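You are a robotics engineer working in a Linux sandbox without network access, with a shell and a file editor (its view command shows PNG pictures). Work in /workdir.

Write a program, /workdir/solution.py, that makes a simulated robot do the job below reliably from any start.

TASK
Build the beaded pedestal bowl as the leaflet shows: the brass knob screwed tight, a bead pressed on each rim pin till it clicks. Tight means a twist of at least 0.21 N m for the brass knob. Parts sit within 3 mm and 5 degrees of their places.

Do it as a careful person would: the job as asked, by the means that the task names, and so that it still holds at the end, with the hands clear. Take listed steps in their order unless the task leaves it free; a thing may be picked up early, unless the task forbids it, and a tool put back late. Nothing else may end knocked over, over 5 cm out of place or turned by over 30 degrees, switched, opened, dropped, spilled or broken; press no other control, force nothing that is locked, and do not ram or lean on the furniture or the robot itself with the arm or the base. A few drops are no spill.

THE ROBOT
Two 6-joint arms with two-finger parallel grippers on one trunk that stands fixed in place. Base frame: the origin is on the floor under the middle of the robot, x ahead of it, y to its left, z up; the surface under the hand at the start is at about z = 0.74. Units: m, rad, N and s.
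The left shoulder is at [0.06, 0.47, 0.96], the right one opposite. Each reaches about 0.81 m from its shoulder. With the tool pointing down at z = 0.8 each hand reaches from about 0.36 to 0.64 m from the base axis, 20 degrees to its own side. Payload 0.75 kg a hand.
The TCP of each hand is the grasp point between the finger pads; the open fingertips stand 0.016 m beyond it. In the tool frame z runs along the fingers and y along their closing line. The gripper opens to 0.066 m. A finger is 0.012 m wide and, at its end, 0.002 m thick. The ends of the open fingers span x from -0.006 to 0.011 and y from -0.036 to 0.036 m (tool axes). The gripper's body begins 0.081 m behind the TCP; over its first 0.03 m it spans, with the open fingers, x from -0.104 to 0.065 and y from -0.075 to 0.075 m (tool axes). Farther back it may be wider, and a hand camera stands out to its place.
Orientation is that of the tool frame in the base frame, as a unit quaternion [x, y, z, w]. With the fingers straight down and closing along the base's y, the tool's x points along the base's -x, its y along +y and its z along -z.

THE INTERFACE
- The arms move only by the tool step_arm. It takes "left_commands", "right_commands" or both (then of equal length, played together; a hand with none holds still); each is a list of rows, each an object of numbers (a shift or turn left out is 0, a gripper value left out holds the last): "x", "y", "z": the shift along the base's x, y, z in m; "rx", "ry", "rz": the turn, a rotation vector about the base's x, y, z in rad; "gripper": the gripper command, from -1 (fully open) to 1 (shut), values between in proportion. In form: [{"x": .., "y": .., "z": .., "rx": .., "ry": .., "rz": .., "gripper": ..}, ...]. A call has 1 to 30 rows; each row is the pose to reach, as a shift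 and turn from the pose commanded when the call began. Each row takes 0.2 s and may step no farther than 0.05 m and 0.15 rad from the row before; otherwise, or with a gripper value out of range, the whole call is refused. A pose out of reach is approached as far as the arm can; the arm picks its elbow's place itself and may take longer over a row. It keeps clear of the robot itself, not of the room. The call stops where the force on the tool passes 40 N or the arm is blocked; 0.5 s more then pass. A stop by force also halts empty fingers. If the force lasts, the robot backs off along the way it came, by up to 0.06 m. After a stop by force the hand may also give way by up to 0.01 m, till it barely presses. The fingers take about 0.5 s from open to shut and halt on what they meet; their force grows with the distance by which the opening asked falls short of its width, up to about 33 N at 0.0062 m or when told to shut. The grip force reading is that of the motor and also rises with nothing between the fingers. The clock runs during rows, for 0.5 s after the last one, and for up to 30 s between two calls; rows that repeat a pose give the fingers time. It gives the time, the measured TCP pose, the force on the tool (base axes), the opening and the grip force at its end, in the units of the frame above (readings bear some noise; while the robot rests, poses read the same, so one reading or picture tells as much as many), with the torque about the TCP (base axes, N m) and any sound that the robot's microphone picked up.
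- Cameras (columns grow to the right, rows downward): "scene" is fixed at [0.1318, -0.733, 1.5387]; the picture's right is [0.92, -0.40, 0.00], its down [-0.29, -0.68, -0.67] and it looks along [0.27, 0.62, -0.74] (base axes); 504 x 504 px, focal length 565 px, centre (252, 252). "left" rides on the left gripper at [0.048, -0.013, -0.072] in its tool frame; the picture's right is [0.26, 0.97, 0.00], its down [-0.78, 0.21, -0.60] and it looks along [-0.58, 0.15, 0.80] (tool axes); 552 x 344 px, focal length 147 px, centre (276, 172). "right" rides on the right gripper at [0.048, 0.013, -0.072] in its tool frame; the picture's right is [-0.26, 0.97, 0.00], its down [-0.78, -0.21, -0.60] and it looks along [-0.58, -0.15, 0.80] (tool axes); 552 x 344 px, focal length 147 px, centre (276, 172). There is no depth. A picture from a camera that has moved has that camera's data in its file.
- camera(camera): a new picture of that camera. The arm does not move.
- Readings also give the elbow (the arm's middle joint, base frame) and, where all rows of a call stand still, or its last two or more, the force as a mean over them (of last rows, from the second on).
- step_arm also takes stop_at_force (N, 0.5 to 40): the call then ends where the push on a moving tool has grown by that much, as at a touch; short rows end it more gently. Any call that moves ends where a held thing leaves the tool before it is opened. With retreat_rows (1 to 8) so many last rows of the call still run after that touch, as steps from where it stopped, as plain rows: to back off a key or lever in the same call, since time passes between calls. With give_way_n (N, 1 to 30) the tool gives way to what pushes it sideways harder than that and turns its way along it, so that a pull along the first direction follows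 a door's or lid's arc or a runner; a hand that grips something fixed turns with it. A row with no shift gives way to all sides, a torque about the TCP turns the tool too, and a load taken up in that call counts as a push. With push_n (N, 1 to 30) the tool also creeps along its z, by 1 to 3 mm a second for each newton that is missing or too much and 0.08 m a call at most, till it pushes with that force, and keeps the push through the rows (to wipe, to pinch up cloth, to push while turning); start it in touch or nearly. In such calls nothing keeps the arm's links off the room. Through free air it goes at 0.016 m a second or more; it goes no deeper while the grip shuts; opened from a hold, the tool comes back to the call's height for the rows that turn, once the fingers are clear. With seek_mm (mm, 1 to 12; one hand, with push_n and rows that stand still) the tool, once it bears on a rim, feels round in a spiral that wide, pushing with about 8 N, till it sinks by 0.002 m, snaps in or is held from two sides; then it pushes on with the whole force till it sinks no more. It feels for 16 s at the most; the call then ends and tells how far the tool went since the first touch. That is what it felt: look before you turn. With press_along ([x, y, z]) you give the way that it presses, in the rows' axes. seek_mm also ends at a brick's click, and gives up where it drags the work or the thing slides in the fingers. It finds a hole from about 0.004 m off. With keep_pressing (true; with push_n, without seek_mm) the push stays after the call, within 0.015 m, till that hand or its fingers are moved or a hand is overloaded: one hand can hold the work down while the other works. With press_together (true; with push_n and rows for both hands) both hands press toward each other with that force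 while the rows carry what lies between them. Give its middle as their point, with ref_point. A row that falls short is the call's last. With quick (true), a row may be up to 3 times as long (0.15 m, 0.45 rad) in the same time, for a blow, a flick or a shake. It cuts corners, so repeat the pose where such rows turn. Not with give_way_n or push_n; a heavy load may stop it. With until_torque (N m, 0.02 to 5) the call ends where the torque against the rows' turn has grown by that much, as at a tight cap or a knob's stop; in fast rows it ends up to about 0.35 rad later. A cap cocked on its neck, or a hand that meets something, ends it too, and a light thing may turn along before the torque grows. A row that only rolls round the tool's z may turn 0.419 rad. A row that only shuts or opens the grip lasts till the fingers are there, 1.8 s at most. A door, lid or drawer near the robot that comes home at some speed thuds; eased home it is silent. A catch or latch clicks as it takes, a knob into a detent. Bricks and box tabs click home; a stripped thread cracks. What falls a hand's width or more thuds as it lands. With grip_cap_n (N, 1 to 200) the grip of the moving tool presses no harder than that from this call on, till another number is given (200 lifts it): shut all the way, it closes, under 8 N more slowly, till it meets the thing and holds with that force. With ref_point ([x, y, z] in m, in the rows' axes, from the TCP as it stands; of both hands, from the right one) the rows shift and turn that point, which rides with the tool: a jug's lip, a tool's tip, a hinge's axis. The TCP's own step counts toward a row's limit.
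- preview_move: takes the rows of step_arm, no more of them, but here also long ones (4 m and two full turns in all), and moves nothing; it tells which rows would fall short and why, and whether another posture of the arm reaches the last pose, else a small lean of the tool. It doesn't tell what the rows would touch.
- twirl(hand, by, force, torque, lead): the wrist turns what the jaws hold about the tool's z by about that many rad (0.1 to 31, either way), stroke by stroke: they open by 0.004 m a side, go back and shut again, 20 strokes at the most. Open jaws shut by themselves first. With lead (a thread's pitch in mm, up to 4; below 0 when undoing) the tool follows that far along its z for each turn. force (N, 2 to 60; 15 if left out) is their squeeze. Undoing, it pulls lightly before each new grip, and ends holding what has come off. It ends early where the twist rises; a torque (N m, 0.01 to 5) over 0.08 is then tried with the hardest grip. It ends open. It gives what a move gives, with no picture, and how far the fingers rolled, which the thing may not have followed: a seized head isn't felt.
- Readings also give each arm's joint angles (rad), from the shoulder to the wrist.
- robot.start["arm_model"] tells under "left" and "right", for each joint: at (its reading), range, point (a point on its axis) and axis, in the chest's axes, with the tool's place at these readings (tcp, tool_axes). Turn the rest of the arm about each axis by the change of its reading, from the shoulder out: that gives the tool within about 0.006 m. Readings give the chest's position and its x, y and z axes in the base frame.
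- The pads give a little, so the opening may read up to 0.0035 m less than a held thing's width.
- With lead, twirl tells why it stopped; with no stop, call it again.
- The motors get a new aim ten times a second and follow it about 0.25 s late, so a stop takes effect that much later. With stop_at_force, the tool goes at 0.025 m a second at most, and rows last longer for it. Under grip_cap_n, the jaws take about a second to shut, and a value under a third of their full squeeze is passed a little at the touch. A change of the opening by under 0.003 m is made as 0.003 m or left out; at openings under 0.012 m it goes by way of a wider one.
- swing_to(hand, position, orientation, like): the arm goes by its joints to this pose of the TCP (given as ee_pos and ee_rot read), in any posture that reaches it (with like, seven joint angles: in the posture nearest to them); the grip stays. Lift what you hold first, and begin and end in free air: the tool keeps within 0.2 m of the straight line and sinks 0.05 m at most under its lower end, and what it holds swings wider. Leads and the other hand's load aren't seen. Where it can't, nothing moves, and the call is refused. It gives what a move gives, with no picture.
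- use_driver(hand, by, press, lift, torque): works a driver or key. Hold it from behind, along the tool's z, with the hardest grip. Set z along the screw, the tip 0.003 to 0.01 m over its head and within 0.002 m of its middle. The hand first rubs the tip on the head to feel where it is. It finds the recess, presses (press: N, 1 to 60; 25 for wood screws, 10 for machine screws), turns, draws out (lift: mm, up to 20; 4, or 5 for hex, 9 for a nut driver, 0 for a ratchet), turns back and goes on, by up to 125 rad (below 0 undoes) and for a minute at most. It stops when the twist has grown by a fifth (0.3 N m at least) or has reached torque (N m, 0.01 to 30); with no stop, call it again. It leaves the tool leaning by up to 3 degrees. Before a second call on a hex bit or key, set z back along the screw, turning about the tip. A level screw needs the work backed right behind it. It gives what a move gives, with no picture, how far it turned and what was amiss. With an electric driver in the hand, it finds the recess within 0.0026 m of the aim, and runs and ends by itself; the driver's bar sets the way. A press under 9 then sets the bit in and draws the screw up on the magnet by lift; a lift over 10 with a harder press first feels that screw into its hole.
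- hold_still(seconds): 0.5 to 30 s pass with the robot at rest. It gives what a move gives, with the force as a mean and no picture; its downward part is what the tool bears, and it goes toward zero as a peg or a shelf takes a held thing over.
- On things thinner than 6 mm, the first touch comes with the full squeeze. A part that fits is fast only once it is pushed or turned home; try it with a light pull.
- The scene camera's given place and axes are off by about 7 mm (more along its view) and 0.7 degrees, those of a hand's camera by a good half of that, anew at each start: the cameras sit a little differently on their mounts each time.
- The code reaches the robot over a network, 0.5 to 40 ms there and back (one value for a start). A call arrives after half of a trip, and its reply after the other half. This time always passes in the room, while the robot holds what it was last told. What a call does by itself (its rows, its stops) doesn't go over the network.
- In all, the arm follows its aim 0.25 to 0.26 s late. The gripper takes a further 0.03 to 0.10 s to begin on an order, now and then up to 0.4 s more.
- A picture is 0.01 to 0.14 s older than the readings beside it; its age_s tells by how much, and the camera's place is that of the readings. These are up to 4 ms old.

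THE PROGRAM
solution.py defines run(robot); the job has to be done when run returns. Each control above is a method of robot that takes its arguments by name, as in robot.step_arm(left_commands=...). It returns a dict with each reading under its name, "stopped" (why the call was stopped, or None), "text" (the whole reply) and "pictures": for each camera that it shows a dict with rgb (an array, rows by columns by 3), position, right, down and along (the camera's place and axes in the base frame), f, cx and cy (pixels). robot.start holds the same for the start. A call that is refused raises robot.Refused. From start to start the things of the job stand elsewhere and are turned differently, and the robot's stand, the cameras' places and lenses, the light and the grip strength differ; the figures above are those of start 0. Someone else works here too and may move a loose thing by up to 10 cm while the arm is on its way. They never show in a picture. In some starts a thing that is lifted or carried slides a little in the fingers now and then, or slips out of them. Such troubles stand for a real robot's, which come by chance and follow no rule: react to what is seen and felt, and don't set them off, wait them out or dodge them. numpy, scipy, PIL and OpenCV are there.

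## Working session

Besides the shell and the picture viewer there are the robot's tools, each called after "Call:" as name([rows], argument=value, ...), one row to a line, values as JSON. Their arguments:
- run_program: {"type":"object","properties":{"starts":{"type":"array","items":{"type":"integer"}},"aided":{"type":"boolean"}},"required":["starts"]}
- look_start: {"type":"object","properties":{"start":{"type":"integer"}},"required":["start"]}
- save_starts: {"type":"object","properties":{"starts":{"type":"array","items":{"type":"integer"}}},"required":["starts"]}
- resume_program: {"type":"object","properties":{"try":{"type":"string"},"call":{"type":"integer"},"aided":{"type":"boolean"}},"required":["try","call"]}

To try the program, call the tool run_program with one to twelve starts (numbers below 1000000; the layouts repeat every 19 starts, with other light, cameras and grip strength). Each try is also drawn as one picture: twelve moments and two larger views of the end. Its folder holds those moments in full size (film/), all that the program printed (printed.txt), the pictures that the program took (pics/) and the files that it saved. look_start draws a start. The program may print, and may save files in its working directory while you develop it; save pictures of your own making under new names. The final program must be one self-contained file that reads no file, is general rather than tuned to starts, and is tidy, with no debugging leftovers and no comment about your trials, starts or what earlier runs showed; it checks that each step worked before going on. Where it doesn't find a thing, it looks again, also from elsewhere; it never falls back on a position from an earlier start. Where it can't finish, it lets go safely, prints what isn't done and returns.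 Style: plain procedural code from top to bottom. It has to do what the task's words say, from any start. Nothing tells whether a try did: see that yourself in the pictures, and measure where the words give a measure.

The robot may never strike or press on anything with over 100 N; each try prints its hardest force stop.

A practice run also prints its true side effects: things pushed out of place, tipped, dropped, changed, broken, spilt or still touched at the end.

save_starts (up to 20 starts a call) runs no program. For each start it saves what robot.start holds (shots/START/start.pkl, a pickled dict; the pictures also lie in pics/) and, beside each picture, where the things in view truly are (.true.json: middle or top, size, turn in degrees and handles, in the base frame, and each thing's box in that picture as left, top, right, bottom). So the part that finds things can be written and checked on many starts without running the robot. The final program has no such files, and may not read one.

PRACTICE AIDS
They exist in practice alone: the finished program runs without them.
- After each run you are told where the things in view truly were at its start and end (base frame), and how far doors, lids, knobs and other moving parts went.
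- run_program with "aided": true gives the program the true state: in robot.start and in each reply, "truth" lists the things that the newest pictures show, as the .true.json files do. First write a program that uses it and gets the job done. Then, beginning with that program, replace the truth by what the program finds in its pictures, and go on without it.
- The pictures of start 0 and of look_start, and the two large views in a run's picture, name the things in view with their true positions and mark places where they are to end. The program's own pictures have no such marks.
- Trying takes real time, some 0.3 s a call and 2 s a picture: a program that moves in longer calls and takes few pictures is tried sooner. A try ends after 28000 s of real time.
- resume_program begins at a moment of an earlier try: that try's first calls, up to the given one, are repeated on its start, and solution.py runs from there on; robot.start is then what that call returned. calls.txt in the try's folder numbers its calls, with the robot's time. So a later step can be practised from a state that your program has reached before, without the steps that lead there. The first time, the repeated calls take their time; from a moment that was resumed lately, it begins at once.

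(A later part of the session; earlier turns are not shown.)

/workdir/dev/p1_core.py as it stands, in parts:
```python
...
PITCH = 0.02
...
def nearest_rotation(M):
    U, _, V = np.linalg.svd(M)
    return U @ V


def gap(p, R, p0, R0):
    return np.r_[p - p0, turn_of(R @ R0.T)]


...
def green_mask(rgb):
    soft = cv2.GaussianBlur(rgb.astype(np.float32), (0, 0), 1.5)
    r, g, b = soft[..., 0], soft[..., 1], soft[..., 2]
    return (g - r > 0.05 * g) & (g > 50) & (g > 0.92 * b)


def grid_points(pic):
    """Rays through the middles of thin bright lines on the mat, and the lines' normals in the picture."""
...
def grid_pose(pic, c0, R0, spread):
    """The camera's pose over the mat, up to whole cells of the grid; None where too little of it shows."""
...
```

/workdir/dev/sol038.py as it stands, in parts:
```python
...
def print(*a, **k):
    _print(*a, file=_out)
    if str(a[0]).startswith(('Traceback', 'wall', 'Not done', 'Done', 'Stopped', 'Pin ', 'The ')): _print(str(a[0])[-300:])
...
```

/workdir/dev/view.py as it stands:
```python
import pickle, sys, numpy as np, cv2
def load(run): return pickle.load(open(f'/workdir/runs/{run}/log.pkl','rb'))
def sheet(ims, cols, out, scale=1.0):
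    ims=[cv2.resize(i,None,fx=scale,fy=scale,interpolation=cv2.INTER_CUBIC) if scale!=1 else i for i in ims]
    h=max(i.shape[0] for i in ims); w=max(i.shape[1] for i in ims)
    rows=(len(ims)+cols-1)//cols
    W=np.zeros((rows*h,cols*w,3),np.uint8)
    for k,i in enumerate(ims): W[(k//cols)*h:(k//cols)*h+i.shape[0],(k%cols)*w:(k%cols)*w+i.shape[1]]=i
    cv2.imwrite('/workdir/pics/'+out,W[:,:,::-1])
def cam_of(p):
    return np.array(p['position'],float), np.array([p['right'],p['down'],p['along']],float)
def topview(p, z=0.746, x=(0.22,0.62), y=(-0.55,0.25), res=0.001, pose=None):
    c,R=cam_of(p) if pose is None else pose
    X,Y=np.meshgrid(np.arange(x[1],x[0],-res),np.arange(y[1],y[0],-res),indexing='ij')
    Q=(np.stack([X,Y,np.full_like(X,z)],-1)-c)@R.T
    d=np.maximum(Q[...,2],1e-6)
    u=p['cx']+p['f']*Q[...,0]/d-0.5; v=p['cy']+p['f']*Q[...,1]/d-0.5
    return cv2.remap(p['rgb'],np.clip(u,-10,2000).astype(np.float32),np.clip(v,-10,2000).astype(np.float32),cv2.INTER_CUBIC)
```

Call:
run_program(starts=[200,201,202,203,204,205,206,207,208,209,210,211])

```text
start 200: the program ran to its end; ended at 980 s after 618 calls; force stops 0; side effects: none; picture: runs/042_start200/film.png
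truly, at the start (base frame, m): marble plinth middle [0.453, -0.147, 0.801], turned -90.0 degrees; flared foot middle [0.318, -0.022, 0.772], turned -90.0 degrees; wooden collar middle [0.303, -0.117, 0.759], turned -90.0 degrees; fluted dish middle [0.453, 0.108, 0.781], turned -90.0 degrees; brass knob middle [0.303, -0.197, 0.756], turned -90.0 degrees; rim bead middle [0.313, -0.287, 0.766], turned -90.0 degrees; rim bead middle [0.313, -0.339, 0.766], turned -90.0 degrees; rim bead middle [0.313, -0.391, 0.766], turned -90.0 degrees; rim bead middle [0.313, -0.443, 0.766], turned -90.0 degrees; rim bead middle [0.383, -0.287, 0.766], turned -90.0 degrees; rim bead middle [0.383, -0.339, 0.766], turned -90.0 degrees; rim bead middle [0.383, -0.391, 0.766], turned -90.0 degrees; rim bead middle [0.383, -0.443, 0.766], turned -90.0 degrees; rim bead middle [0.453, -0.287, 0.766], turned -90.0 degrees; rim bead middle [0.453, -0.339, 0.766], turned -90.0 degrees; rim bead middle [0.453, -0.391, 0.766], turned -90.0 degrees
truly, at the end (base frame, m): marble plinth middle [0.452, -0.15, 0.801], turned -92.0 degrees; flared foot middle [0.452, -0.15, 0.79], turned -92.0 degrees; wooden collar middle [0.452, -0.15, 0.829], turned -92.0 degrees; fluted dish middle [0.452, -0.15, 0.877], turned -93.0 degrees; brass knob middle [0.452, -0.15, 0.856], turned -66.0 degrees; rim bead middle [0.382, -0.186, 0.909], turned -88.0 degrees; rim bead middle [0.416, -0.08, 0.909], turned -151.0 degrees; rim bead middle [0.488, -0.22, 0.909], turned -61.0 degrees; rim bead middle [0.386, -0.107, 0.909], turned -121.0 degrees; rim bead middle [0.456, -0.071, 0.909], turned -131.0 degrees; rim bead middle [0.518, -0.193, 0.909], turned -119.0 degrees; rim bead middle [0.409, -0.216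, 0.909], turned -32.0 degrees; rim bead middle [0.495, -0.084, 0.909], turned 171.0 degrees; rim bead middle [0.373, -0.146, 0.909], turned -92.0 degrees; bowl project board middle [0.402, -0.147, 0.751], turned -90.0 degrees
Done.

start 201: the program ran to its end; ended at 984 s after 627 calls; force stops 0; side effects: none; picture: runs/042_start201/film.png
truly, at the start (base frame, m): marble plinth middle [0.453, -0.147, 0.801], turned -90.0 degrees; flared foot middle [0.318, -0.022, 0.772], turned -90.0 degrees; wooden collar middle [0.303, -0.117, 0.759], turned -90.0 degrees; fluted dish middle [0.453, 0.108, 0.781], turned -90.0 degrees; brass knob middle [0.303, -0.197, 0.756], turned -90.0 degrees; rim bead middle [0.313, -0.287, 0.766], turned -90.0 degrees; rim bead middle [0.313, -0.339, 0.766], turned -90.0 degrees; rim bead middle [0.313, -0.391, 0.766], turned -90.0 degrees; rim bead middle [0.313, -0.443, 0.766], turned -90.0 degrees; rim bead middle [0.383, -0.287, 0.766], turned -90.0 degrees; rim bead middle [0.383, -0.339, 0.766], turned -90.0 degrees; rim bead middle [0.383, -0.391, 0.766], turned -90.0 degrees; rim bead middle [0.383, -0.443, 0.766], turned -90.0 degrees; rim bead middle [0.453, -0.287, 0.766], turned -90.0 degrees; rim bead middle [0.453, -0.339, 0.766], turned -90.0 degrees; rim bead middle [0.453, -0.391, 0.766], turned -90.0 degrees
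truly, at the end (base frame, m): marble plinth middle [0.451, -0.147, 0.801], turned -90.0 degrees; flared foot middle [0.451, -0.148, 0.79], turned -90.0 degrees; wooden collar middle [0.451, -0.148, 0.829], turned -90.0 degrees; fluted dish middle [0.451, -0.148, 0.877], turned -90.0 degrees; brass knob middle [0.451, -0.147, 0.856], turned -67.0 degrees; rim bead middle [0.383, -0.188, 0.909], turned -91.0 degrees; rim bead middle [0.411, -0.08, 0.909], turned -150.0 degrees; rim bead middle [0.451, -0.227, 0.909], turned -93.0 degrees; rim bead middle [0.53, -0.148, 0.909], turned -151.0 degrees; rim bead middle [0.491, -0.217, 0.909], turned -73.0 degrees; rim bead middle [0.383, -0.109, 0.909], turned -107.0 degrees; rim bead middle [0.519, -0.109, 0.909], turned -105.0 degrees; rim bead middle [0.451, -0.069, 0.909], turned -136.0 degrees; rim bead middle [0.519, -0.188, 0.909], turned -136.0 degrees; rim bead middle [0.412, -0.217, 0.909], turned -30.0 degrees; rim bead middle [0.49, -0.08, 0.909], turned 179.0 degrees
Done.

start 202: the program ran to its end; ended at 1045 s after 639 calls; force stops 0; side effects: none; picture: runs/042_start202/film.png
truly, at the start (base frame, m): marble plinth middle [0.453, -0.147, 0.801], turned -90.0 degrees; flared foot middle [0.318, -0.022, 0.772], turned -90.0 degrees; wooden collar middle [0.303, -0.117, 0.759], turned -90.0 degrees; fluted dish middle [0.453, 0.108, 0.781], turned -90.0 degrees; brass knob middle [0.303, -0.197, 0.756], turned -90.0 degrees; rim bead middle [0.313, -0.287, 0.766], turned -90.0 degrees; rim bead middle [0.313, -0.339, 0.766], turned -90.0 degrees; rim bead middle [0.313, -0.391, 0.766], turned -90.0 degrees; rim bead middle [0.313, -0.443, 0.766], turned -90.0 degrees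; rim bead middle [0.383, -0.287, 0.766], turned -90.0 degrees; rim bead middle [0.383, -0.339, 0.766], turned -90.0 degrees; rim bead middle [0.383, -0.391, 0.766], turned -90.0 degrees; rim bead middle [0.383, -0.443, 0.766], turned -90.0 degrees; rim bead middle [0.453, -0.287, 0.766], turned -90.0 degrees; rim bead middle [0.453, -0.339, 0.766], turned -90.0 degrees; rim bead middle [0.453, -0.391, 0.766], turned -90.0 degrees
truly, at the end (base frame, m): marble plinth middle [0.452, -0.149, 0.801], turned -91.0 degrees; flared foot middle [0.452, -0.149, 0.79], turned -91.0 degrees; wooden collar middle [0.452, -0.148, 0.829], turned -91.0 degrees; fluted dish middle [0.451, -0.148, 0.877], turned -92.0 degrees; brass knob middle [0.452, -0.149, 0.856], turned -68.0 degrees; rim bead middle [0.381, -0.185, 0.909], turned -91.0 degrees; rim bead middle [0.414, -0.078, 0.909], turned -148.0 degrees; rim bead middle [0.448, -0.227, 0.909], turned -86.0 degrees; rim bead middle [0.53, -0.151, 0.909], turned -151.0 degrees; rim bead middle [0.488, -0.218, 0.909], turned -60.0 degrees; rim bead middle [0.384, -0.106, 0.909], turned -121.0 degrees; rim bead middle [0.521, -0.111, 0.909], turned -135.0 degrees; rim bead middle [0.454, -0.069, 0.909], turned -136.0 degrees; rim bead middle [0.518, -0.19, 0.909], turned -120.0 degrees; rim bead middle [0.409, -0.215, 0.909], turned -44.0 degrees; rim bead middle [0.493, -0.081, 0.909], turned 166.0 degrees
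Done.

start 203: the program ran to its end; ended at 1024 s after 649 calls; force stops 0; side effects: none; picture: runs/042_start203/film.png
truly, at the start (base frame, m): marble plinth middle [0.453, -0.147, 0.801], turned -90.0 degrees; flared foot middle [0.318, -0.022, 0.772], turned -90.0 degrees; wooden collar middle [0.303, -0.117, 0.759], turned -90.0 degrees; fluted dish middle [0.453, 0.108, 0.781], turned -90.0 degrees; brass knob middle [0.303, -0.197, 0.756], turned -90.0 degrees; rim bead middle [0.313, -0.287, 0.766], turned -90.0 degrees; rim bead middle [0.313, -0.339, 0.766], turned -90.0 degrees; rim bead middle [0.313, -0.391, 0.766], turned -90.0 degrees; rim bead middle [0.313, -0.443, 0.766], turned -90.0 degrees; rim bead middle [0.383, -0.287, 0.766], turned -90.0 degrees; rim bead middle [0.383, -0.339, 0.766], turned -90.0 degrees; rim bead middle [0.383, -0.391, 0.766], turned -90.0 degrees; rim bead middle [0.383, -0.443, 0.766], turned -90.0 degrees; rim bead middle [0.453, -0.287, 0.766], turned -90.0 degrees; rim bead middle [0.453, -0.339, 0.766], turned -90.0 degrees; rim bead middle [0.453, -0.391, 0.766], turned -90.0 degrees
truly, at the end (base frame, m): marble plinth middle [0.452, -0.149, 0.801], turned -92.0 degrees; flared foot middle [0.452, -0.15, 0.79], turned -91.0 degrees; wooden collar middle [0.452, -0.149, 0.829], turned -92.0 degrees; fluted dish middle [0.452, -0.149, 0.877], turned -92.0 degrees; brass knob middle [0.452, -0.149, 0.856], turned -66.0 degrees; rim bead middle [0.382, -0.185, 0.909], turned -94.0 degrees; rim bead middle [0.415, -0.079, 0.909], turned 135.0 degrees; rim bead middle [0.448, -0.228, 0.909], turned -92.0 degrees; rim bead middle [0.53, -0.152, 0.909], turned -152.0 degrees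; rim bead middle [0.488, -0.219, 0.909], turned -77.0 degrees; rim bead middle [0.385, -0.106, 0.909], turned -122.0 degrees; rim bead middle [0.521, -0.112, 0.909], turned -122.0 degrees; rim bead middle [0.455, -0.07, 0.909], turned -137.0 degrees; rim bead middle [0.518, -0.191, 0.909], turned -135.0 degrees; rim bead middle [0.409, -0.215, 0.909], turned -33.0 degrees; rim bead middle [0.494, -0.082, 0.909], turned 166.0 degrees
Done.

start 204: the program ran to its end; ended at 1201 s after 722 calls; force stops 0; side effects: none; picture: runs/042_start204/film.png
truly, at the start (base frame, m): marble plinth middle [0.453, -0.147, 0.801], turned -90.0 degrees; flared foot middle [0.318, -0.022, 0.772], turned -90.0 degrees; wooden collar middle [0.303, -0.117, 0.759], turned -90.0 degrees; fluted dish middle [0.453, 0.108, 0.781], turned -90.0 degrees; brass knob middle [0.303, -0.197, 0.756], turned -90.0 degrees; rim bead middle [0.313, -0.287, 0.766], turned -90.0 degrees; rim bead middle [0.313, -0.339, 0.766], turned -90.0 degrees; rim bead middle [0.313, -0.391, 0.766], turned -90.0 degrees; rim bead middle [0.313, -0.443, 0.766], turned -90.0 degrees; rim bead middle [0.383, -0.287, 0.766], turned -90.0 degrees; rim bead middle [0.383, -0.339, 0.766], turned -90.0 degrees; rim bead middle [0.383, -0.391, 0.766], turned -90.0 degrees; rim bead middle [0.383, -0.443, 0.766], turned -90.0 degrees; rim bead middle [0.453, -0.287, 0.766], turned -90.0 degrees; rim bead middle [0.453, -0.339, 0.766], turned -90.0 degrees; rim bead middle [0.453, -0.391, 0.766], turned -90.0 degrees
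truly, at the end (base frame, m): marble plinth middle [0.452, -0.148, 0.801], turned -92.0 degrees; flared foot middle [0.452, -0.147, 0.79], turned -92.0 degrees; wooden collar middle [0.452, -0.147, 0.829], turned -92.0 degrees; fluted dish middle [0.453, -0.148, 0.877], turned -92.0 degrees; brass knob middle [0.452, -0.148, 0.856], turned -80.0 degrees; rim bead middle [0.52, -0.19, 0.909], turned -150.0 degrees; rim bead middle [0.416, -0.078, 0.909], turned -155.0 degrees; rim bead middle [0.45, -0.227, 0.909], turned -89.0 degrees; rim bead middle [0.532, -0.151, 0.909], turned -166.0 degrees; rim bead middle [0.411, -0.215, 0.909], turned -46.0 degrees; rim bead middle [0.386, -0.106, 0.909], turned -110.0 degrees; rim bead middle [0.523, -0.111, 0.909], turned -104.0 degrees; rim bead middle [0.456, -0.069, 0.909], turned -136.0 degrees; rim bead middle [0.49, -0.218, 0.909], turned 180.0 degrees; rim bead middle [0.383, -0.185, 0.909], turned -91.0 degrees; rim bead middle [0.495, -0.081, 0.909], turned 177.0 degrees
Done.

start 205: the program ran to its end; ended at 1593 s after 915 calls; force stops 0; side effects: none; picture: runs/042_start205/film.png
truly, at the start (base frame, m): marble plinth middle [0.455, -0.15, 0.801], turned -90.0 degrees; flared foot middle [0.32, -0.025, 0.772], turned -90.0 degrees; wooden collar middle [0.305, -0.12, 0.759], turned -90.0 degrees; fluted dish middle [0.456, 0.105, 0.781], turned -90.0 degrees; brass knob middle [0.305, -0.2, 0.756], turned -90.0 degrees; rim bead middle [0.314, -0.29, 0.766], turned -90.0 degrees; rim bead middle [0.314, -0.342, 0.766], turned -90.0 degrees; rim bead middle [0.314, -0.394, 0.766], turned -90.0 degrees; rim bead middle [0.313, -0.446, 0.766], turned -90.0 degrees;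 rim bead middle [0.384, -0.29, 0.766], turned -90.0 degrees; rim bead middle [0.384, -0.342, 0.766], turned -90.0 degrees; rim bead middle [0.384, -0.394, 0.766], turned -90.0 degrees; rim bead middle [0.383, -0.446, 0.766], turned -90.0 degrees; rim bead middle [0.454, -0.29, 0.766], turned -90.0 degrees; rim bead middle [0.454, -0.342, 0.766], turned -90.0 degrees; rim bead middle [0.454, -0.394, 0.766], turned -90.0 degrees
truly, at the end (base frame, m): marble plinth middle [0.451, -0.152, 0.801], turned -91.0 degrees; flared foot middle [0.451, -0.151, 0.79], turned -91.0 degrees; wooden collar middle [0.451, -0.151, 0.829], turned -91.0 degrees; fluted dish middle [0.452, -0.151, 0.877], turned -91.0 degrees; brass knob middle [0.451, -0.152, 0.856], turned -66.0 degrees; rim bead middle [0.382, -0.189, 0.909], turned -92.0 degrees; rim bead middle [0.414, -0.082, 0.909], turned 149.0 degrees; rim bead middle [0.45, -0.23, 0.909], turned -91.0 degrees; rim bead middle [0.49, -0.22, 0.909], turned -75.0 degrees; rim bead middle [0.384, -0.11, 0.909], turned -120.0 degrees; rim bead middle [0.521, -0.113, 0.909], turned -106.0 degrees; rim bead middle [0.454, -0.072, 0.909], turned -149.0 degrees; rim bead middle [0.519, -0.192, 0.909], turned -118.0 degrees; rim bead middle [0.411, -0.219, 0.909], turned -33.0 degrees; rim bead middle [0.493, -0.084, 0.909], turned -165.0 degrees; rim bead middle [0.373, -0.149, 0.909], turned -92.0 degrees
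Done.

start 206: the program ran to its end; ended at 970 s after 613 calls; force stops 0; side effects: none; picture: runs/042_start206/film.png
truly, at the start (base frame, m): marble plinth middle [0.457, -0.158, 0.801], turned -90.0 degrees; flared foot middle [0.322, -0.032, 0.772], turned -90.0 degrees; wooden collar middle [0.307, -0.127, 0.759], turned -90.0 degrees; fluted dish middle [0.458, 0.097, 0.781], turned -90.0 degrees; brass knob middle [0.307, -0.207, 0.756], turned -90.0 degrees; rim bead middle [0.316, -0.297, 0.766], turned -90.0 degrees; rim bead middle [0.316, -0.349, 0.766], turned -90.0 degrees; rim bead middle [0.316, -0.401, 0.766], turned -90.0 degrees; rim bead middle [0.315, -0.453, 0.766], turned -90.0 degrees; rim bead middle [0.386, -0.297, 0.766], turned -90.0 degrees; rim bead middle [0.386, -0.349, 0.766], turned -90.0 degrees; rim bead middle [0.386, -0.401, 0.766], turned -90.0 degrees; rim bead middle [0.385, -0.453, 0.766], turned -90.0 degrees; rim bead middle [0.456, -0.298, 0.766], turned -90.0 degrees; rim bead middle [0.456, -0.35, 0.766], turned -90.0 degrees; rim bead middle [0.456, -0.402, 0.766], turned -90.0 degrees
truly, at the end (base frame, m): marble plinth middle [0.455, -0.159, 0.801], turned -91.0 degrees; flared foot middle [0.455, -0.158, 0.79], turned -91.0 degrees; wooden collar middle [0.456, -0.159, 0.829], turned -91.0 degrees; fluted dish middle [0.455, -0.159, 0.877], turned -91.0 degrees; brass knob middle [0.455, -0.159, 0.856], turned -66.0 degrees; rim bead middle [0.386, -0.197, 0.909], turned -92.0 degrees; rim bead middle [0.417, -0.09, 0.909], turned 149.0 degrees; rim bead middle [0.453, -0.238, 0.909], turned -92.0 degrees; rim bead middle [0.534, -0.161, 0.909], turned -151.0 degrees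; rim bead middle [0.493, -0.229, 0.909], turned -62.0 degrees; rim bead middle [0.388, -0.118, 0.909], turned -107.0 degrees; rim bead middle [0.524, -0.122, 0.909], turned -105.0 degrees; rim bead middle [0.457, -0.08, 0.909], turned -135.0 degrees; rim bead middle [0.522, -0.201, 0.909], turned -134.0 degrees; rim bead middle [0.414, -0.227, 0.909], turned -31.0 degrees; rim bead middle [0.496, -0.092, 0.909], turned -178.0 degrees
Done.

start 207: the program ran to its end; ended at 1072 s after 667 calls; force stops 0; side effects: none; picture: runs/042_start207/film.png
truly, at the start (base frame, m): marble plinth middle [0.453, -0.147, 0.801], turned -90.0 degrees; flared foot middle [0.318, -0.022, 0.772], turned -90.0 degrees; wooden collar middle [0.303, -0.117, 0.759], turned -90.0 degrees; fluted dish middle [0.453, 0.108, 0.781], turned -90.0 degrees; brass knob middle [0.303, -0.197, 0.756], turned -90.0 degrees; rim bead middle [0.313, -0.287, 0.766], turned -90.0 degrees; rim bead middle [0.313, -0.339, 0.766], turned -90.0 degrees; rim bead middle [0.313, -0.391, 0.766], turned -90.0 degrees; rim bead middle [0.313, -0.443, 0.766], turned -90.0 degrees; rim bead middle [0.383, -0.287, 0.766], turned -90.0 degrees; rim bead middle [0.383, -0.339, 0.766], turned -90.0 degrees; rim bead middle [0.383, -0.391, 0.766], turned -90.0 degrees; rim bead middle [0.383, -0.443, 0.766], turned -90.0 degrees; rim bead middle [0.453, -0.287, 0.766], turned -90.0 degrees; rim bead middle [0.453, -0.339, 0.766], turned -90.0 degrees; rim bead middle [0.453, -0.391, 0.766], turned -90.0 degrees
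truly, at the end (base frame, m): marble plinth middle [0.452, -0.149, 0.801], turned -91.0 degrees; flared foot middle [0.451, -0.149, 0.79], turned -91.0 degrees; wooden collar middle [0.451, -0.149, 0.829], turned -88.0 degrees; fluted dish middle [0.451, -0.149, 0.877], turned -91.0 degrees; brass knob middle [0.452, -0.149, 0.856], turned -66.0 degrees; rim bead middle [0.382, -0.187, 0.909], turned -90.0 degrees; rim bead middle [0.413, -0.08, 0.909], turned -148.0 degrees; rim bead middle [0.45, -0.228, 0.909], turned -88.0 degrees; rim bead middle [0.53, -0.15, 0.909], turned -152.0 degrees; rim bead middle [0.49, -0.218, 0.909], turned -55.0 degrees; rim bead middle [0.384, -0.108, 0.909], turned -119.0 degrees; rim bead middle [0.521, -0.11, 0.909], turned -102.0 degrees; rim bead middle [0.453, -0.07, 0.909], turned -135.0 degrees; rim bead middle [0.411, -0.216, 0.909], turned -31.0 degrees; rim bead middle [0.372, -0.147, 0.909], turned -89.0 degrees; bowl project board middle [0.403, -0.147, 0.751], turned -90.0 degrees
Done.

start 208: the program ran to its end; ended at 1070 s after 659 calls; force stops 0; side effects: none; picture: runs/042_start208/film.png
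truly, at the start (base frame, m): marble plinth middle [0.453, -0.147, 0.801], turned -90.0 degrees; flared foot middle [0.318, -0.022, 0.772], turned -90.0 degrees; wooden collar middle [0.303, -0.117, 0.759], turned -90.0 degrees; fluted dish middle [0.453, 0.108, 0.781], turned -90.0 degrees; brass knob middle [0.303, -0.197, 0.756], turned -90.0 degrees; rim bead middle [0.313, -0.287, 0.766], turned -90.0 degrees; rim bead middle [0.313, -0.339, 0.766], turned -90.0 degrees; rim bead middle [0.313, -0.391, 0.766], turned -90.0 degrees; rim bead middle [0.313, -0.443, 0.766], turned -90.0 degrees; rim bead middle [0.383, -0.287, 0.766], turned -90.0 degrees; rim bead middle [0.383, -0.339, 0.766], turned -90.0 degrees; rim bead middle [0.383, -0.391, 0.766], turned -90.0 degrees; rim bead middle [0.383, -0.443, 0.766], turned -90.0 degrees; rim bead middle [0.453, -0.287, 0.766], turned -90.0 degrees; rim bead middle [0.453, -0.339, 0.766], turned -90.0 degrees; rim bead middle [0.453, -0.391, 0.766], turned -90.0 degrees
truly, at the end (base frame, m): marble plinth middle [0.452, -0.149, 0.801], turned -91.0 degrees; flared foot middle [0.452, -0.148, 0.79], turned -91.0 degrees; wooden collar middle [0.452, -0.148, 0.829], turned -90.0 degrees; fluted dish middle [0.452, -0.149, 0.877], turned -93.0 degrees; brass knob middle [0.452, -0.149, 0.856], turned -67.0 degrees; rim bead middle [0.382, -0.185, 0.909], turned -91.0 degrees; rim bead middle [0.417, -0.079, 0.909], turned -153.0 degrees; rim bead middle [0.448, -0.228, 0.909], turned -91.0 degrees; rim bead middle [0.531, -0.153, 0.909], turned -152.0 degrees; rim bead middle [0.488, -0.219, 0.909], turned -76.0 degrees; rim bead middle [0.386, -0.106, 0.909], turned -121.0 degrees; rim bead middle [0.523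, -0.113, 0.909], turned -120.0 degrees; rim bead middle [0.457, -0.07, 0.909], turned -135.0 degrees; rim bead middle [0.519, -0.192, 0.909], turned -137.0 degrees; rim bead middle [0.41, -0.215, 0.909], turned -32.0 degrees; rim bead middle [0.495, -0.083, 0.909], turned 165.0 degrees
Done.

start 209: the program ran to its end; ended at 1043 s after 667 calls; force stops 0; side effects: none; picture: runs/042_start209/film.png
truly, at the start (base frame, m): marble plinth middle [0.453, -0.147, 0.801], turned -90.0 degrees; flared foot middle [0.318, -0.022, 0.772], turned -90.0 degrees; wooden collar middle [0.303, -0.117, 0.759], turned -90.0 degrees; fluted dish middle [0.453, 0.108, 0.781], turned -90.0 degrees; brass knob middle [0.303, -0.197, 0.756], turned -90.0 degrees; rim bead middle [0.313, -0.287, 0.766], turned -90.0 degrees; rim bead middle [0.313, -0.339, 0.766], turned -90.0 degrees; rim bead middle [0.313, -0.391, 0.766], turned -90.0 degrees; rim bead middle [0.313, -0.443, 0.766], turned -90.0 degrees; rim bead middle [0.383, -0.287, 0.766], turned -90.0 degrees; rim bead middle [0.383, -0.339, 0.766], turned -90.0 degrees; rim bead middle [0.383, -0.391, 0.766], turned -90.0 degrees; rim bead middle [0.383, -0.443, 0.766], turned -90.0 degrees; rim bead middle [0.453, -0.287, 0.766], turned -90.0 degrees; rim bead middle [0.453, -0.339, 0.766], turned -90.0 degrees; rim bead middle [0.453, -0.391, 0.766], turned -90.0 degrees
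truly, at the end (base frame, m): marble plinth middle [0.452, -0.148, 0.801], turned -92.0 degrees; flared foot middle [0.452, -0.147, 0.79], turned -91.0 degrees; wooden collar middle [0.452, -0.147, 0.829], turned -92.0 degrees; fluted dish middle [0.452, -0.147, 0.877], turned -91.0 degrees; brass knob middle [0.452, -0.148, 0.856], turned -90.0 degrees; rim bead middle [0.383, -0.185, 0.909], turned -90.0 degrees; rim bead middle [0.414, -0.078, 0.909], turned -149.0 degrees; rim bead middle [0.45, -0.226, 0.909], turned -94.0 degrees; rim bead middle [0.531, -0.149, 0.909], turned -164.0 degrees; rim bead middle [0.49, -0.216, 0.909], turned -58.0 degrees; rim bead middle [0.385, -0.106, 0.909], turned -120.0 degrees; rim bead middle [0.521, -0.109, 0.909], turned -101.0 degrees; rim bead middle [0.454, -0.068, 0.909], turned -138.0 degrees; rim bead middle [0.519, -0.188, 0.909], turned -133.0 degrees; rim bead middle [0.411, -0.214, 0.909], turned -32.0 degrees; rim bead middle [0.493, -0.08, 0.909], turned -176.0 degrees
Done.

start 210: the program ran to its end; ended at 1117 s after 716 calls; force stops 0; side effects: none; picture: runs/042_start210/film.png
truly, at the start (base frame, m): marble plinth middle [0.453, -0.147, 0.801], turned -90.0 degrees; flared foot middle [0.318, -0.022, 0.772], turned -90.0 degrees; wooden collar middle [0.303, -0.117, 0.759], turned -90.0 degrees; fluted dish middle [0.453, 0.108, 0.781], turned -90.0 degrees; brass knob middle [0.303, -0.197, 0.756], turned -90.0 degrees; rim bead middle [0.313, -0.287, 0.766], turned -90.0 degrees; rim bead middle [0.313, -0.339, 0.766], turned -90.0 degrees; rim bead middle [0.313, -0.391, 0.766], turned -90.0 degrees; rim bead middle [0.313, -0.443, 0.766], turned -90.0 degrees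; rim bead middle [0.383, -0.287, 0.766], turned -90.0 degrees; rim bead middle [0.383, -0.339, 0.766], turned -90.0 degrees; rim bead middle [0.383, -0.391, 0.766], turned -90.0 degrees; rim bead middle [0.383, -0.443, 0.766], turned -90.0 degrees; rim bead middle [0.453, -0.287, 0.766], turned -90.0 degrees; rim bead middle [0.453, -0.339, 0.766], turned -90.0 degrees; rim bead middle [0.453, -0.391, 0.766], turned -90.0 degrees
truly, at the end (base frame, m): marble plinth middle [0.457, -0.153, 0.801], turned -94.0 degrees; flared foot middle [0.456, -0.152, 0.79], turned -94.0 degrees; wooden collar middle [0.456, -0.152, 0.829], turned -94.0 degrees; fluted dish middle [0.456, -0.152, 0.877], turned -94.0 degrees; brass knob middle [0.457, -0.153, 0.856], turned -95.0 degrees; rim bead middle [0.386, -0.187, 0.909], turned -91.0 degrees; rim bead middle [0.421, -0.081, 0.909], turned -150.0 degrees; rim bead middle [0.451, -0.231, 0.909], turned -89.0 degrees; rim bead middle [0.535, -0.157, 0.909], turned -169.0 degrees; rim bead middle [0.492, -0.223, 0.909], turned -60.0 degrees; rim bead middle [0.39, -0.108, 0.909], turned -126.0 degrees; rim bead middle [0.527, -0.117, 0.909], turned -105.0 degrees; rim bead middle [0.461, -0.073, 0.909], turned -151.0 degrees; rim bead middle [0.522, -0.196, 0.909], turned -120.0 degrees; rim bead middle [0.413, -0.218, 0.909], turned -30.0 degrees; rim bead middle [0.5, -0.086, 0.909], turned 179.0 degrees
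Done.

start 211: the program ran to its end; ended at 971 s after 622 calls; force stops 0; side effects: none; picture: runs/042_start211/film.png
truly, at the start (base frame, m): marble plinth middle [0.453, -0.147, 0.801], turned -90.0 degrees; flared foot middle [0.318, -0.022, 0.772], turned -90.0 degrees; wooden collar middle [0.303, -0.117, 0.759], turned -90.0 degrees; fluted dish middle [0.453, 0.108, 0.781], turned -90.0 degrees; brass knob middle [0.303, -0.197, 0.756], turned -90.0 degrees; rim bead middle [0.313, -0.287, 0.766], turned -90.0 degrees; rim bead middle [0.313, -0.339, 0.766], turned -90.0 degrees; rim bead middle [0.313, -0.391, 0.766], turned -90.0 degrees; rim bead middle [0.313, -0.443, 0.766], turned -90.0 degrees; rim bead middle [0.383, -0.287, 0.766], turned -90.0 degrees; rim bead middle [0.383, -0.339, 0.766], turned -90.0 degrees; rim bead middle [0.383, -0.391, 0.766], turned -90.0 degrees; rim bead middle [0.383, -0.443, 0.766], turned -90.0 degrees; rim bead middle [0.453, -0.287, 0.766], turned -90.0 degrees; rim bead middle [0.453, -0.339, 0.766], turned -90.0 degrees; rim bead middle [0.453, -0.391, 0.766], turned -90.0 degrees
truly, at the end (base frame, m): marble plinth middle [0.453, -0.148, 0.801], turned -92.0 degrees; flared foot middle [0.454, -0.148, 0.79], turned -91.0 degrees; wooden collar middle [0.454, -0.148, 0.829], turned -92.0 degrees; fluted dish middle [0.454, -0.148, 0.877], turned -93.0 degrees; brass knob middle [0.453, -0.148, 0.856], turned -66.0 degrees; rim bead middle [0.384, -0.184, 0.909], turned -91.0 degrees; rim bead middle [0.418, -0.078, 0.909], turned -137.0 degrees; rim bead middle [0.45, -0.227, 0.909], turned -90.0 degrees; rim bead middle [0.533, -0.152, 0.909], turned -161.0 degrees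; rim bead middle [0.49, -0.219, 0.909], turned -61.0 degrees; rim bead middle [0.387, -0.106, 0.909], turned -106.0 degrees; rim bead middle [0.524, -0.112, 0.909], turned -121.0 degrees; rim bead middle [0.458, -0.069, 0.909], turned -137.0 degrees; rim bead middle [0.52, -0.191, 0.909], turned -120.0 degrees; rim bead middle [0.411, -0.215, 0.909], turned -14.0 degrees; rim bead middle [0.375, -0.145, 0.909], turned -91.0 degrees
Done.
```

```bash
cd /workdir; cp solution.py dev/final042.txt; ls runs/042_start210 runs/042_start210/film; ls runs/042_start210/pics | wc -l; sed -n '1,6p;200,215p' runs/042_start210/calls.txt | cut -c1-300; cat runs/042_start2*/printed.txt
```

```text
runs/042_start210:
calls.txt
film
film.png
pics
printed.txt
solution.py

runs/042_start210/film:
00_0s.png
01_53s.png
02_88s.png
03_129s.png
04_184s.png
05_257s.png
06_366s.png
07_525s.png
08_720s.png
09_849s.png
10_992s.png
11_1117s.png
280
1 3.2 s step_arm
2 4.4 s swing_to
3 4.4 s camera
4 6.4 s step_arm
5 6.5 s camera
6 10.1 s step_arm
200 327.7 s step_arm
201 330.2 s step_arm
202 331.1 s step_arm
203 331.8 s step_arm
204 338.3 s step_arm
205 340.2 s step_arm
206 341.9 s step_arm
207 343.6 s step_arm
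208 345.4 s step_arm
209 347.1 s step_arm
210 348.0 s step_arm
211 348.7 s step_arm
212 355.2 s step_arm
213 357.8 s step_arm
214 358.7 s step_arm
215 359.4 s step_arm
Done.
Done.
Done.
Done.
Done.
Done.
Done.
Done.
Done.
Done.
Done.
Done.
```

View /workdir/runs/042_start205/film.png

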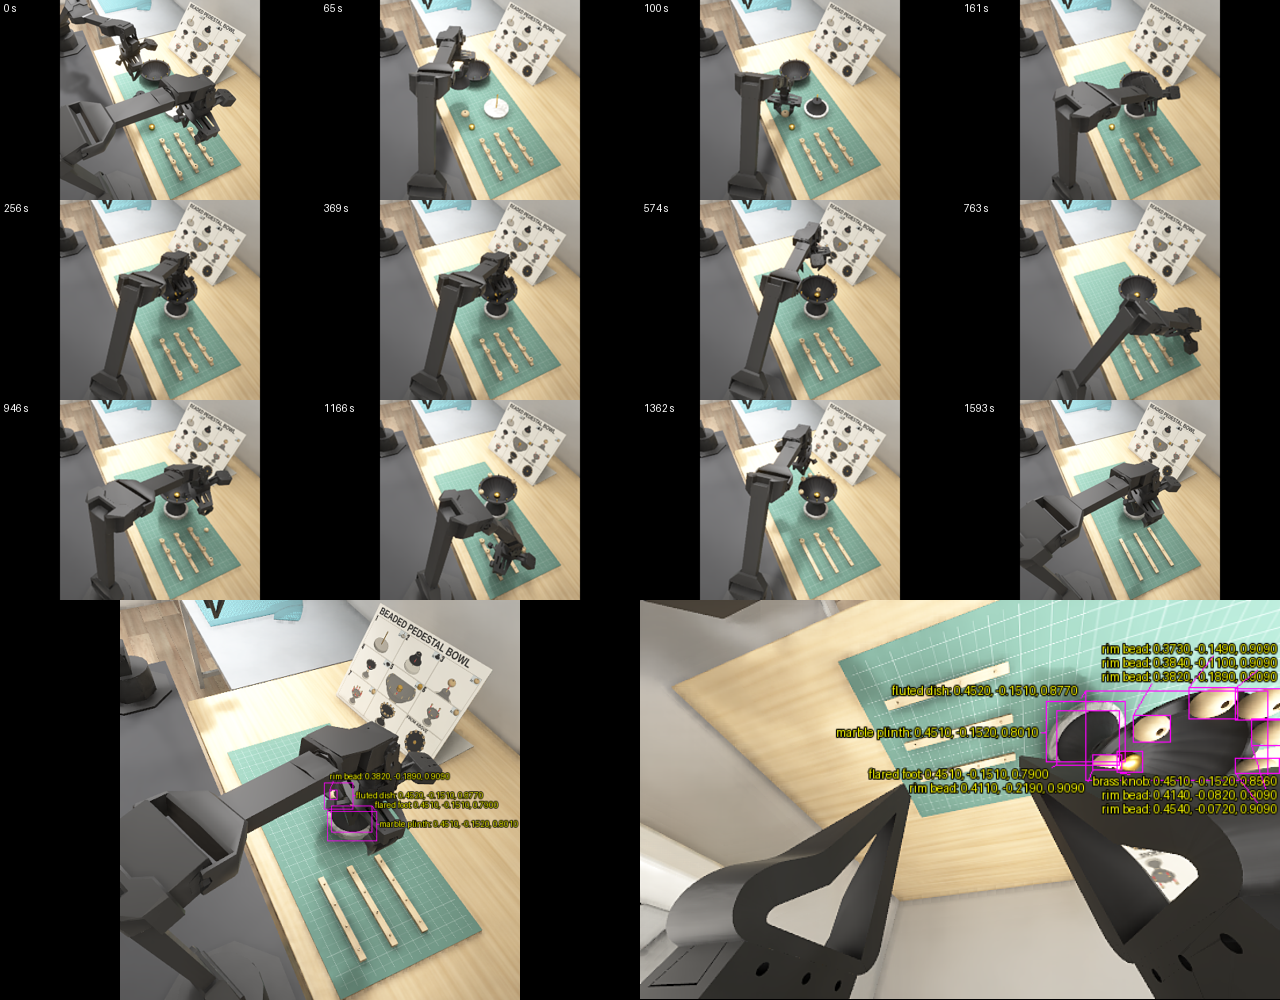

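```bash
cd /workdir; ls runs/042_start205/pics | grep png | wc -l; ls runs/042_start205/pics | grep png | sed -n 1,80p | tr '\n' ' '; grep camera runs/042_start205/calls.txt | awk '{printf "%d:%s(%s) ", NR,$1,$2}' | cut -c1-2500; cat runs/042_start205/pics/$(ls runs/042_start205/pics | grep json | sed -n 45p)
```

```text
205
000_left.png 000_right.png 000_scene.png 003_right.png 006_right.png 008_right.png 011_right.png 013_right.png 016_right.png 018_right.png 021_right.png 023_right.png 025_right.png 028_right.png 030_right.png 033_right.png 035_right.png 042_right.png 046_right.png 048_right.png 051_right.png 064_right.png 069_right.png 071_right.png 077_right.png 081_right.png 083_right.png 085_right.png 095_right.png 100_right.png 102_right.png 109_right.png 113_right.png 115_right.png 118_right.png 131_right.png 137_right.png 139_right.png 144_right.png 148_right.png 150_right.png 152_right.png 269_right.png 271_right.png 277_right.png 280_right.png 282_right.png 284_right.png 294_right.png 303_right.png 305_right.png 312_right.png 315_right.png 317_right.png 319_right.png 329_right.png 331_right.png 340_right.png 351_right.png 353_right.png 355_right.png 357_right.png 361_right.png 364_right.png 367_right.png 369_right.png 371_right.png 373_right.png 375_right.png 377_right.png 381_right.png 383_right.png 386_right.png 389_right.png 395_right.png 398_right.png 402_right.png 406_right.png 409_right.png 412_right.png 1:3(4.3) 2:5(6.5) 3:7(10.2) 4:9(12.7) 5:11(16.7) 6:13(20.0) 7:15(23.1) 8:17(26.6) 9:19(27.8) 10:21(30.5) 11:23(34.7) 12:25(37.6) 13:27(53.2) 14:29(54.7) 15:35(62.8) 16:38(66.0) 17:40(68.0) 18:42(71.3) 19:52(88.8) 20:56(94.3) 21:58(95.8) 22:63(101.4) 23:66(105.6) 24:68(106.7) 25:70(107.9) 26:78(119.0) 27:82(127.2) 28:84(128.7) 29:90(136.3) 30:93(142.8)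 31:95(147.3) 32:97(151.1) 33:108(170.7) 34:113(184.6) 35:115(186.1) 36:120(191.7) 37:123(196.1) 38:125(197.9) 39:127(199.3) 40:230(441.7) 41:232(443.2) 42:238(450.6) 43:241(459.5) 44:243(461.0) 45:245(462.0) 46:254(477.1) 47:262(488.4) 48:264(489.9) 49:271(499.0) 50:274(505.1) 51:276(506.9) 52:278(508.1) 53:287(521.3) 54:289(524.1) 55:298(542.7) 56:308(559.5) 57:310(562.8) 58:312(568.2) 59:314(570.0) 60:317(574.2) 61:320(577.2) 62:323(580.6) 63:325(584.0) 64:327(587.4) 65:329(592.0) 66:331(596.5) 67:333(598.6) 68:336(617.2) 69:338(618.7) 70:341(620.9) 71:344(626.8) 72:350(636.1) 73:353(642.5) 74:356(648.6) 75:360(658.2) 76:363(664.4) 77:366(670.5) 78:369(681.2) 79:371(682.7) 80:376(688.3) 81:380(702.6) 82:382(704.2) 83:384(705.2) 84:394(721.1) 85:407(737.3) 86:410(742.8) 87:412(744.3) 88:418(751.7) 89:421(763.2) 90:427(776.0) 91:430(781.3) 92:433(788.3) 93:436(796.2) 94:439(803.5) 95:442(811.9) 96:446(828.9) 97:448(830.4) 98:451(832.6) 99:454(842.6) 100:460(855.6) 101:463(861.0) 102:466(867.8) 103:469(875.7) 104:472(882.0) 105:475(889.7) 106:479(905.3) 107:481(906.8) 108:486(912.5) 109:489(921.2) 110:495(933.9) 111:498(939.3) 112:501(946.1) 113:504(953.7) 114:507(960.0) 115:510(967.5) 116:514(979.7) 117:516(981.2) 118:519(983.3) 119:523(997.0) 120:530(1012.0) 121:533(1018.3) 122:536(1024.5) 123:540(1034.3) 124:543(1040.5) 125:546(1046.8) 126:549(1055.9) 127:551(1057.5) 128:554(1059.6) 129:557(1065.3) 130:559(1067.2) 131:561(1068.5) 132:571(1088.1) 133:582(1106.7) 134:584(1108.2) 135:591(1117.4) 136:594(1123.5) 137:596(1125.3) 138:598(1126.5) 139:605(1140.6) 140:615(1158.9) 141:617(1160.5) 142:627(1174.8) 143:630(1180.3) 144:632(1182.0) 145:634(1183.0) 146:642(1194.4) 147:652(1208.7) 148:654(1210.3) 149:660(1217.7) 150:663(1223.4) 151:665(1225.1) 152:667(1226.3) 153:679(1244.8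) 154:688(1258.4) 155:690(1260.0) 156:696(1267.4) 157:700(1281.2) 158:702(1283.7) 159:704(1284.8) 160:716(1304.0) 161:725(1319.8) 162:727(1321.5) 163:732(1327.1) 164:736(1339.4) 165:738(1341.1) 166:740(1342.5) 167:752(1361.8) 168:761(1378.5) 169:763(1380.1) 170:770(1389.3) 171:773(1394.1) 172:775(1396.3) 173:777(1397.5) 174:785(1413.9) 17
{"position": [0.3107, -0.4243, 0.8828], "right": [0.8173, 0.5707, -0.0794], "down": [0.5612, -0.7572, 0.3343], "along": [0.1307, -0.3177, -0.9391], "f": 147.1, "cx": 276.0, "cy": 172.0, "age_s": 0.129}
```

```bash
cd /workdir; python - <<'E'
from PIL import Image, ImageDraw
n=[305,312,315,317,319,329,331,340,351]
im=Image.new('RGB',(552*3,344*3))
for i,k in enumerate(n):
    a=Image.open('runs/042_start205/pics/%03d_right.png'%k).convert('RGB'); ImageDraw.Draw(a).text((4,4),str(k),fill=(255,0,0)); im.paste(a,(552*(i%3),344*(i//3)))
im.save('pics/a.png')
E
sed -n 262,312p runs/042_start205/calls.txt | tr '\n' ';'
```

```text
262 488.4 s camera;263 489.8 s step_arm;264 489.9 s camera;265 491.6 s step_arm;266 493.4 s step_arm;267 495.1 s step_arm;268 496.9 s step_arm;269 497.8 s step_arm;270 498.9 s step_arm;271 499.0 s camera;272 501.9 s step_arm;273 505.1 s step_arm;274 505.1 s camera;275 506.9 s step_arm;276 506.9 s camera;277 508.1 s step_arm;278 508.1 s camera;279 510.3 s step_arm;280 512.1 s step_arm;281 513.8 s step_arm;282 515.6 s step_arm;283 517.3 s step_arm;284 519.0 s step_arm;285 520.4 s step_arm;286 521.3 s step_arm;287 521.3 s camera;288 524.1 s step_arm;289 524.1 s camera;290 526.3 s step_arm;291 528.0 s step_arm;292 530.2 s step_arm;293 531.7 s step_arm;294 533.1 s step_arm;295 534.1 s step_arm;296 540.7 s step_arm;297 542.6 s step_arm;298 542.7 s camera;299 545.0 s step_arm;300 546.7 s step_arm;301 548.5 s step_arm;302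 550.2 s step_arm;303 552.0 s step_arm;304 552.9 s step_arm;305 553.8 s step_arm;306 554.8 s step_arm;307 559.5 s step_arm;308 559.5 s camera;309 562.8 s step_arm;310 562.8 s camera;311 568.2 s step_arm;312 568.2 s camera;
```

View /workdir/pics/a.png

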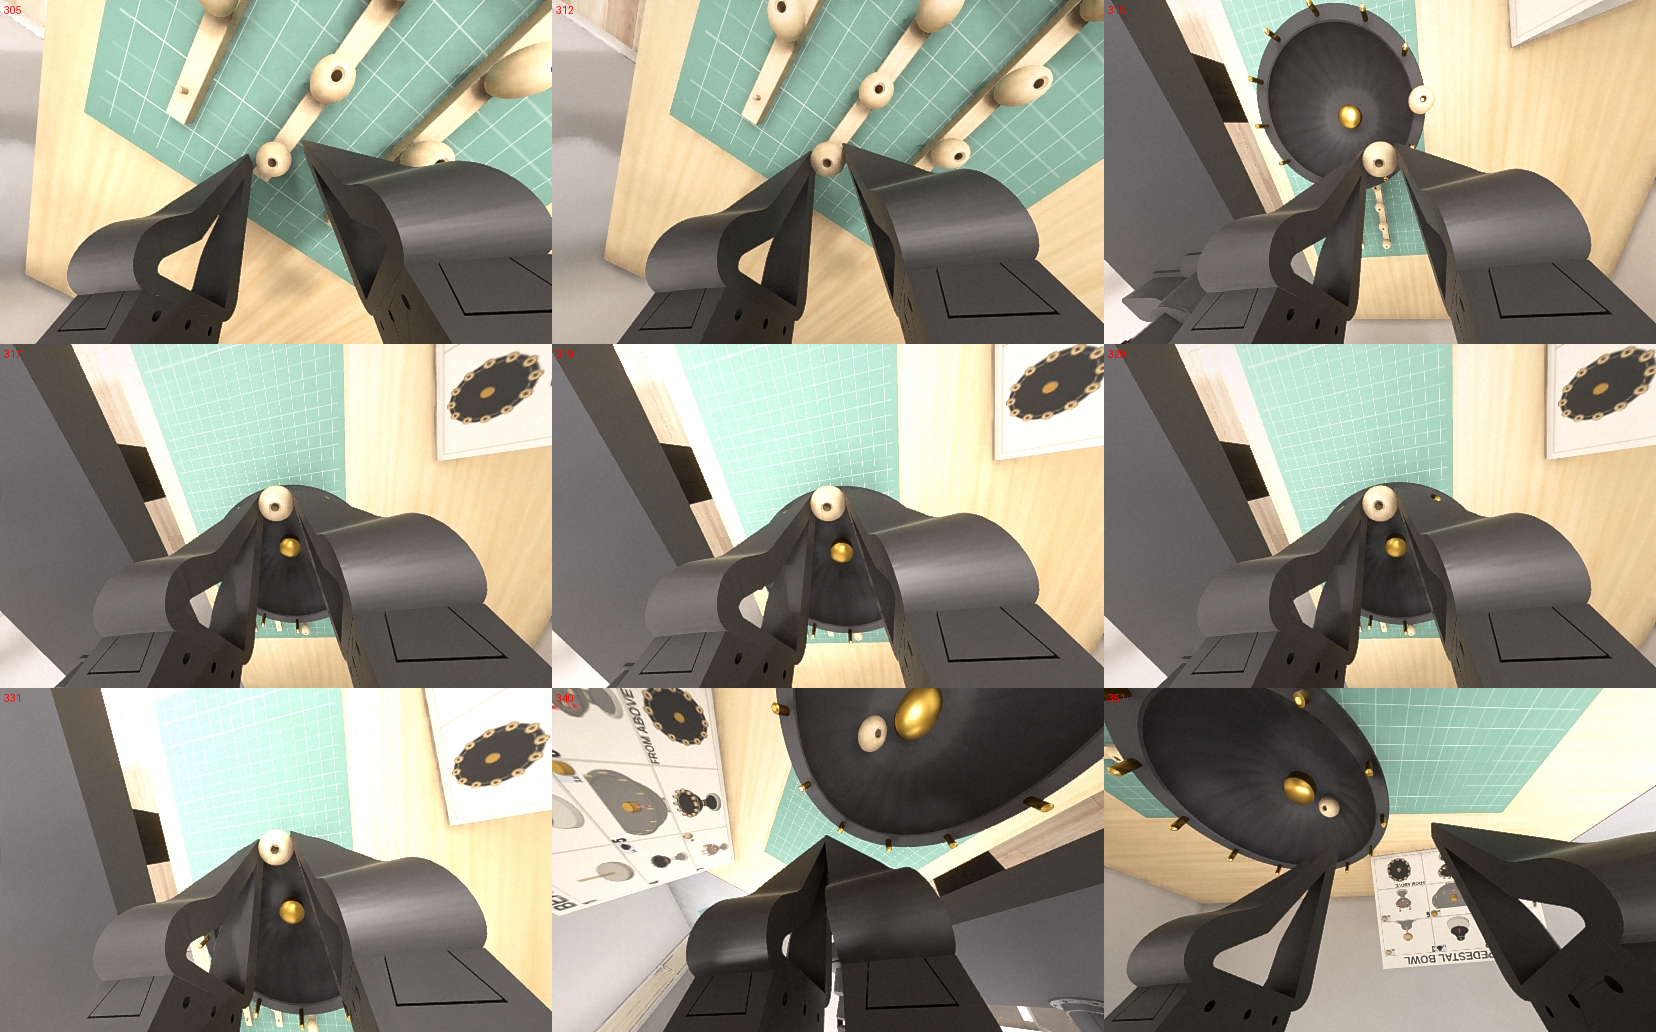

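```bash
cd /workdir/dev; cat > t38.py <<'E'
from rp import *
import json
from PIL import Image
run=sys.argv[1]
for k in map(int,sys.argv[2].split(',')):
    j=json.load(open('/workdir/runs/%s/pics/%03d_right.json'%(run,k))); j['rgb']=np.array(Image.open('/workdir/runs/%s/pics/%03d_right.png'%(run,k)).convert('RGB'))
    c0=np.array(j['position'])-[0.405,-0.15,0.746]; R0=nearest_rotation(np.array([j['right'],j['down'],j['along']]).T)
    ray,normal=grid_points(j); fix=grid_pose(j,c0,R0,(0.008,0.08))
    g=green_mask(j['rgb'])
    if fix is not None: fix.c[:2]-=PITCH*np.round((fix.c-c0)[:2]/PITCH)
    print(k,np.round(c0*1000,1),'points',len(ray),'green',g.sum(),'sat %.2f'%((j['rgb'][g][:,1]>250).mean()),None if fix is None else (np.round(gap(fix.c,fix.R,c0,R0)*1000,1),fix.good,fix.all,np.round(np.sqrt(np.diag(np.linalg.inv(fix.H)))*1000,1)))
E
python t38.py 042_start205 315,317,319,329,331,340,351
```

```text
315 [103.4 -20.6 308.6] points 1136 green 9436 sat 0.03 (array([ 0.8,  7.1, -3.1, -9.6,  7.1, 33. ]), 703, 843, array([0.6, 0.7, 0.3, 1.6, 1.9, 0.6]))
317 [ 65.2  95.7 285.9] points 3405 green 30745 sat 0.06 (array([-1. ,  5. , -2.6, -7.5,  4.1, 33.3]), 3074, 3147, array([0.4, 0.2, 0.2, 0.7, 1.2, 0.4]))
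319 [ 64.4  94.7 274.6] points 3508 green 31979 sat 0.43 (array([-0.8,  5.1, -3.1, -6.7,  2.9, 32. ]), 3252, 3310, array([0.3, 0.2, 0.2, 0.7, 1.1, 0.4]))
329 [ 59.5  93.7 284.5] points 3324 green 30852 sat 0.04 (array([-0.9,  5.6, -5.4, -9.2,  5.8, 33. ]), 3003, 3076, array([0.4, 0.2, 0.2, 0.7, 1.2, 0.4]))
331 [ 64.1  75.  274.1] points 3450 green 30472 sat 0.73 (array([-0.9,  5.9, -2.3, -6.7, -1.5, 35.1]), 3072, 3160, array([0.3, 0.2, 0.1, 0.4, 1. , 0.3]))
340 [ 59.4  19.2 269.9] points 825 green 6026 sat 0.03 (array([ 5.6,  0.7, -3.4, -2.3, -3.5, 29.2]), 547, 676, array([2.1, 1.2, 1.2, 4.8, 5.7, 2.6]))
351 [-29.9  68.4 262.9] points 2916 green 25534 sat 0.01 (array([  0. ,  -0.6,  -2.9, -20.1,  -0.9,  24.2]), 2512, 2643, array([0.4, 0.2, 0.2, 0.4, 1.6, 0.3]))
```

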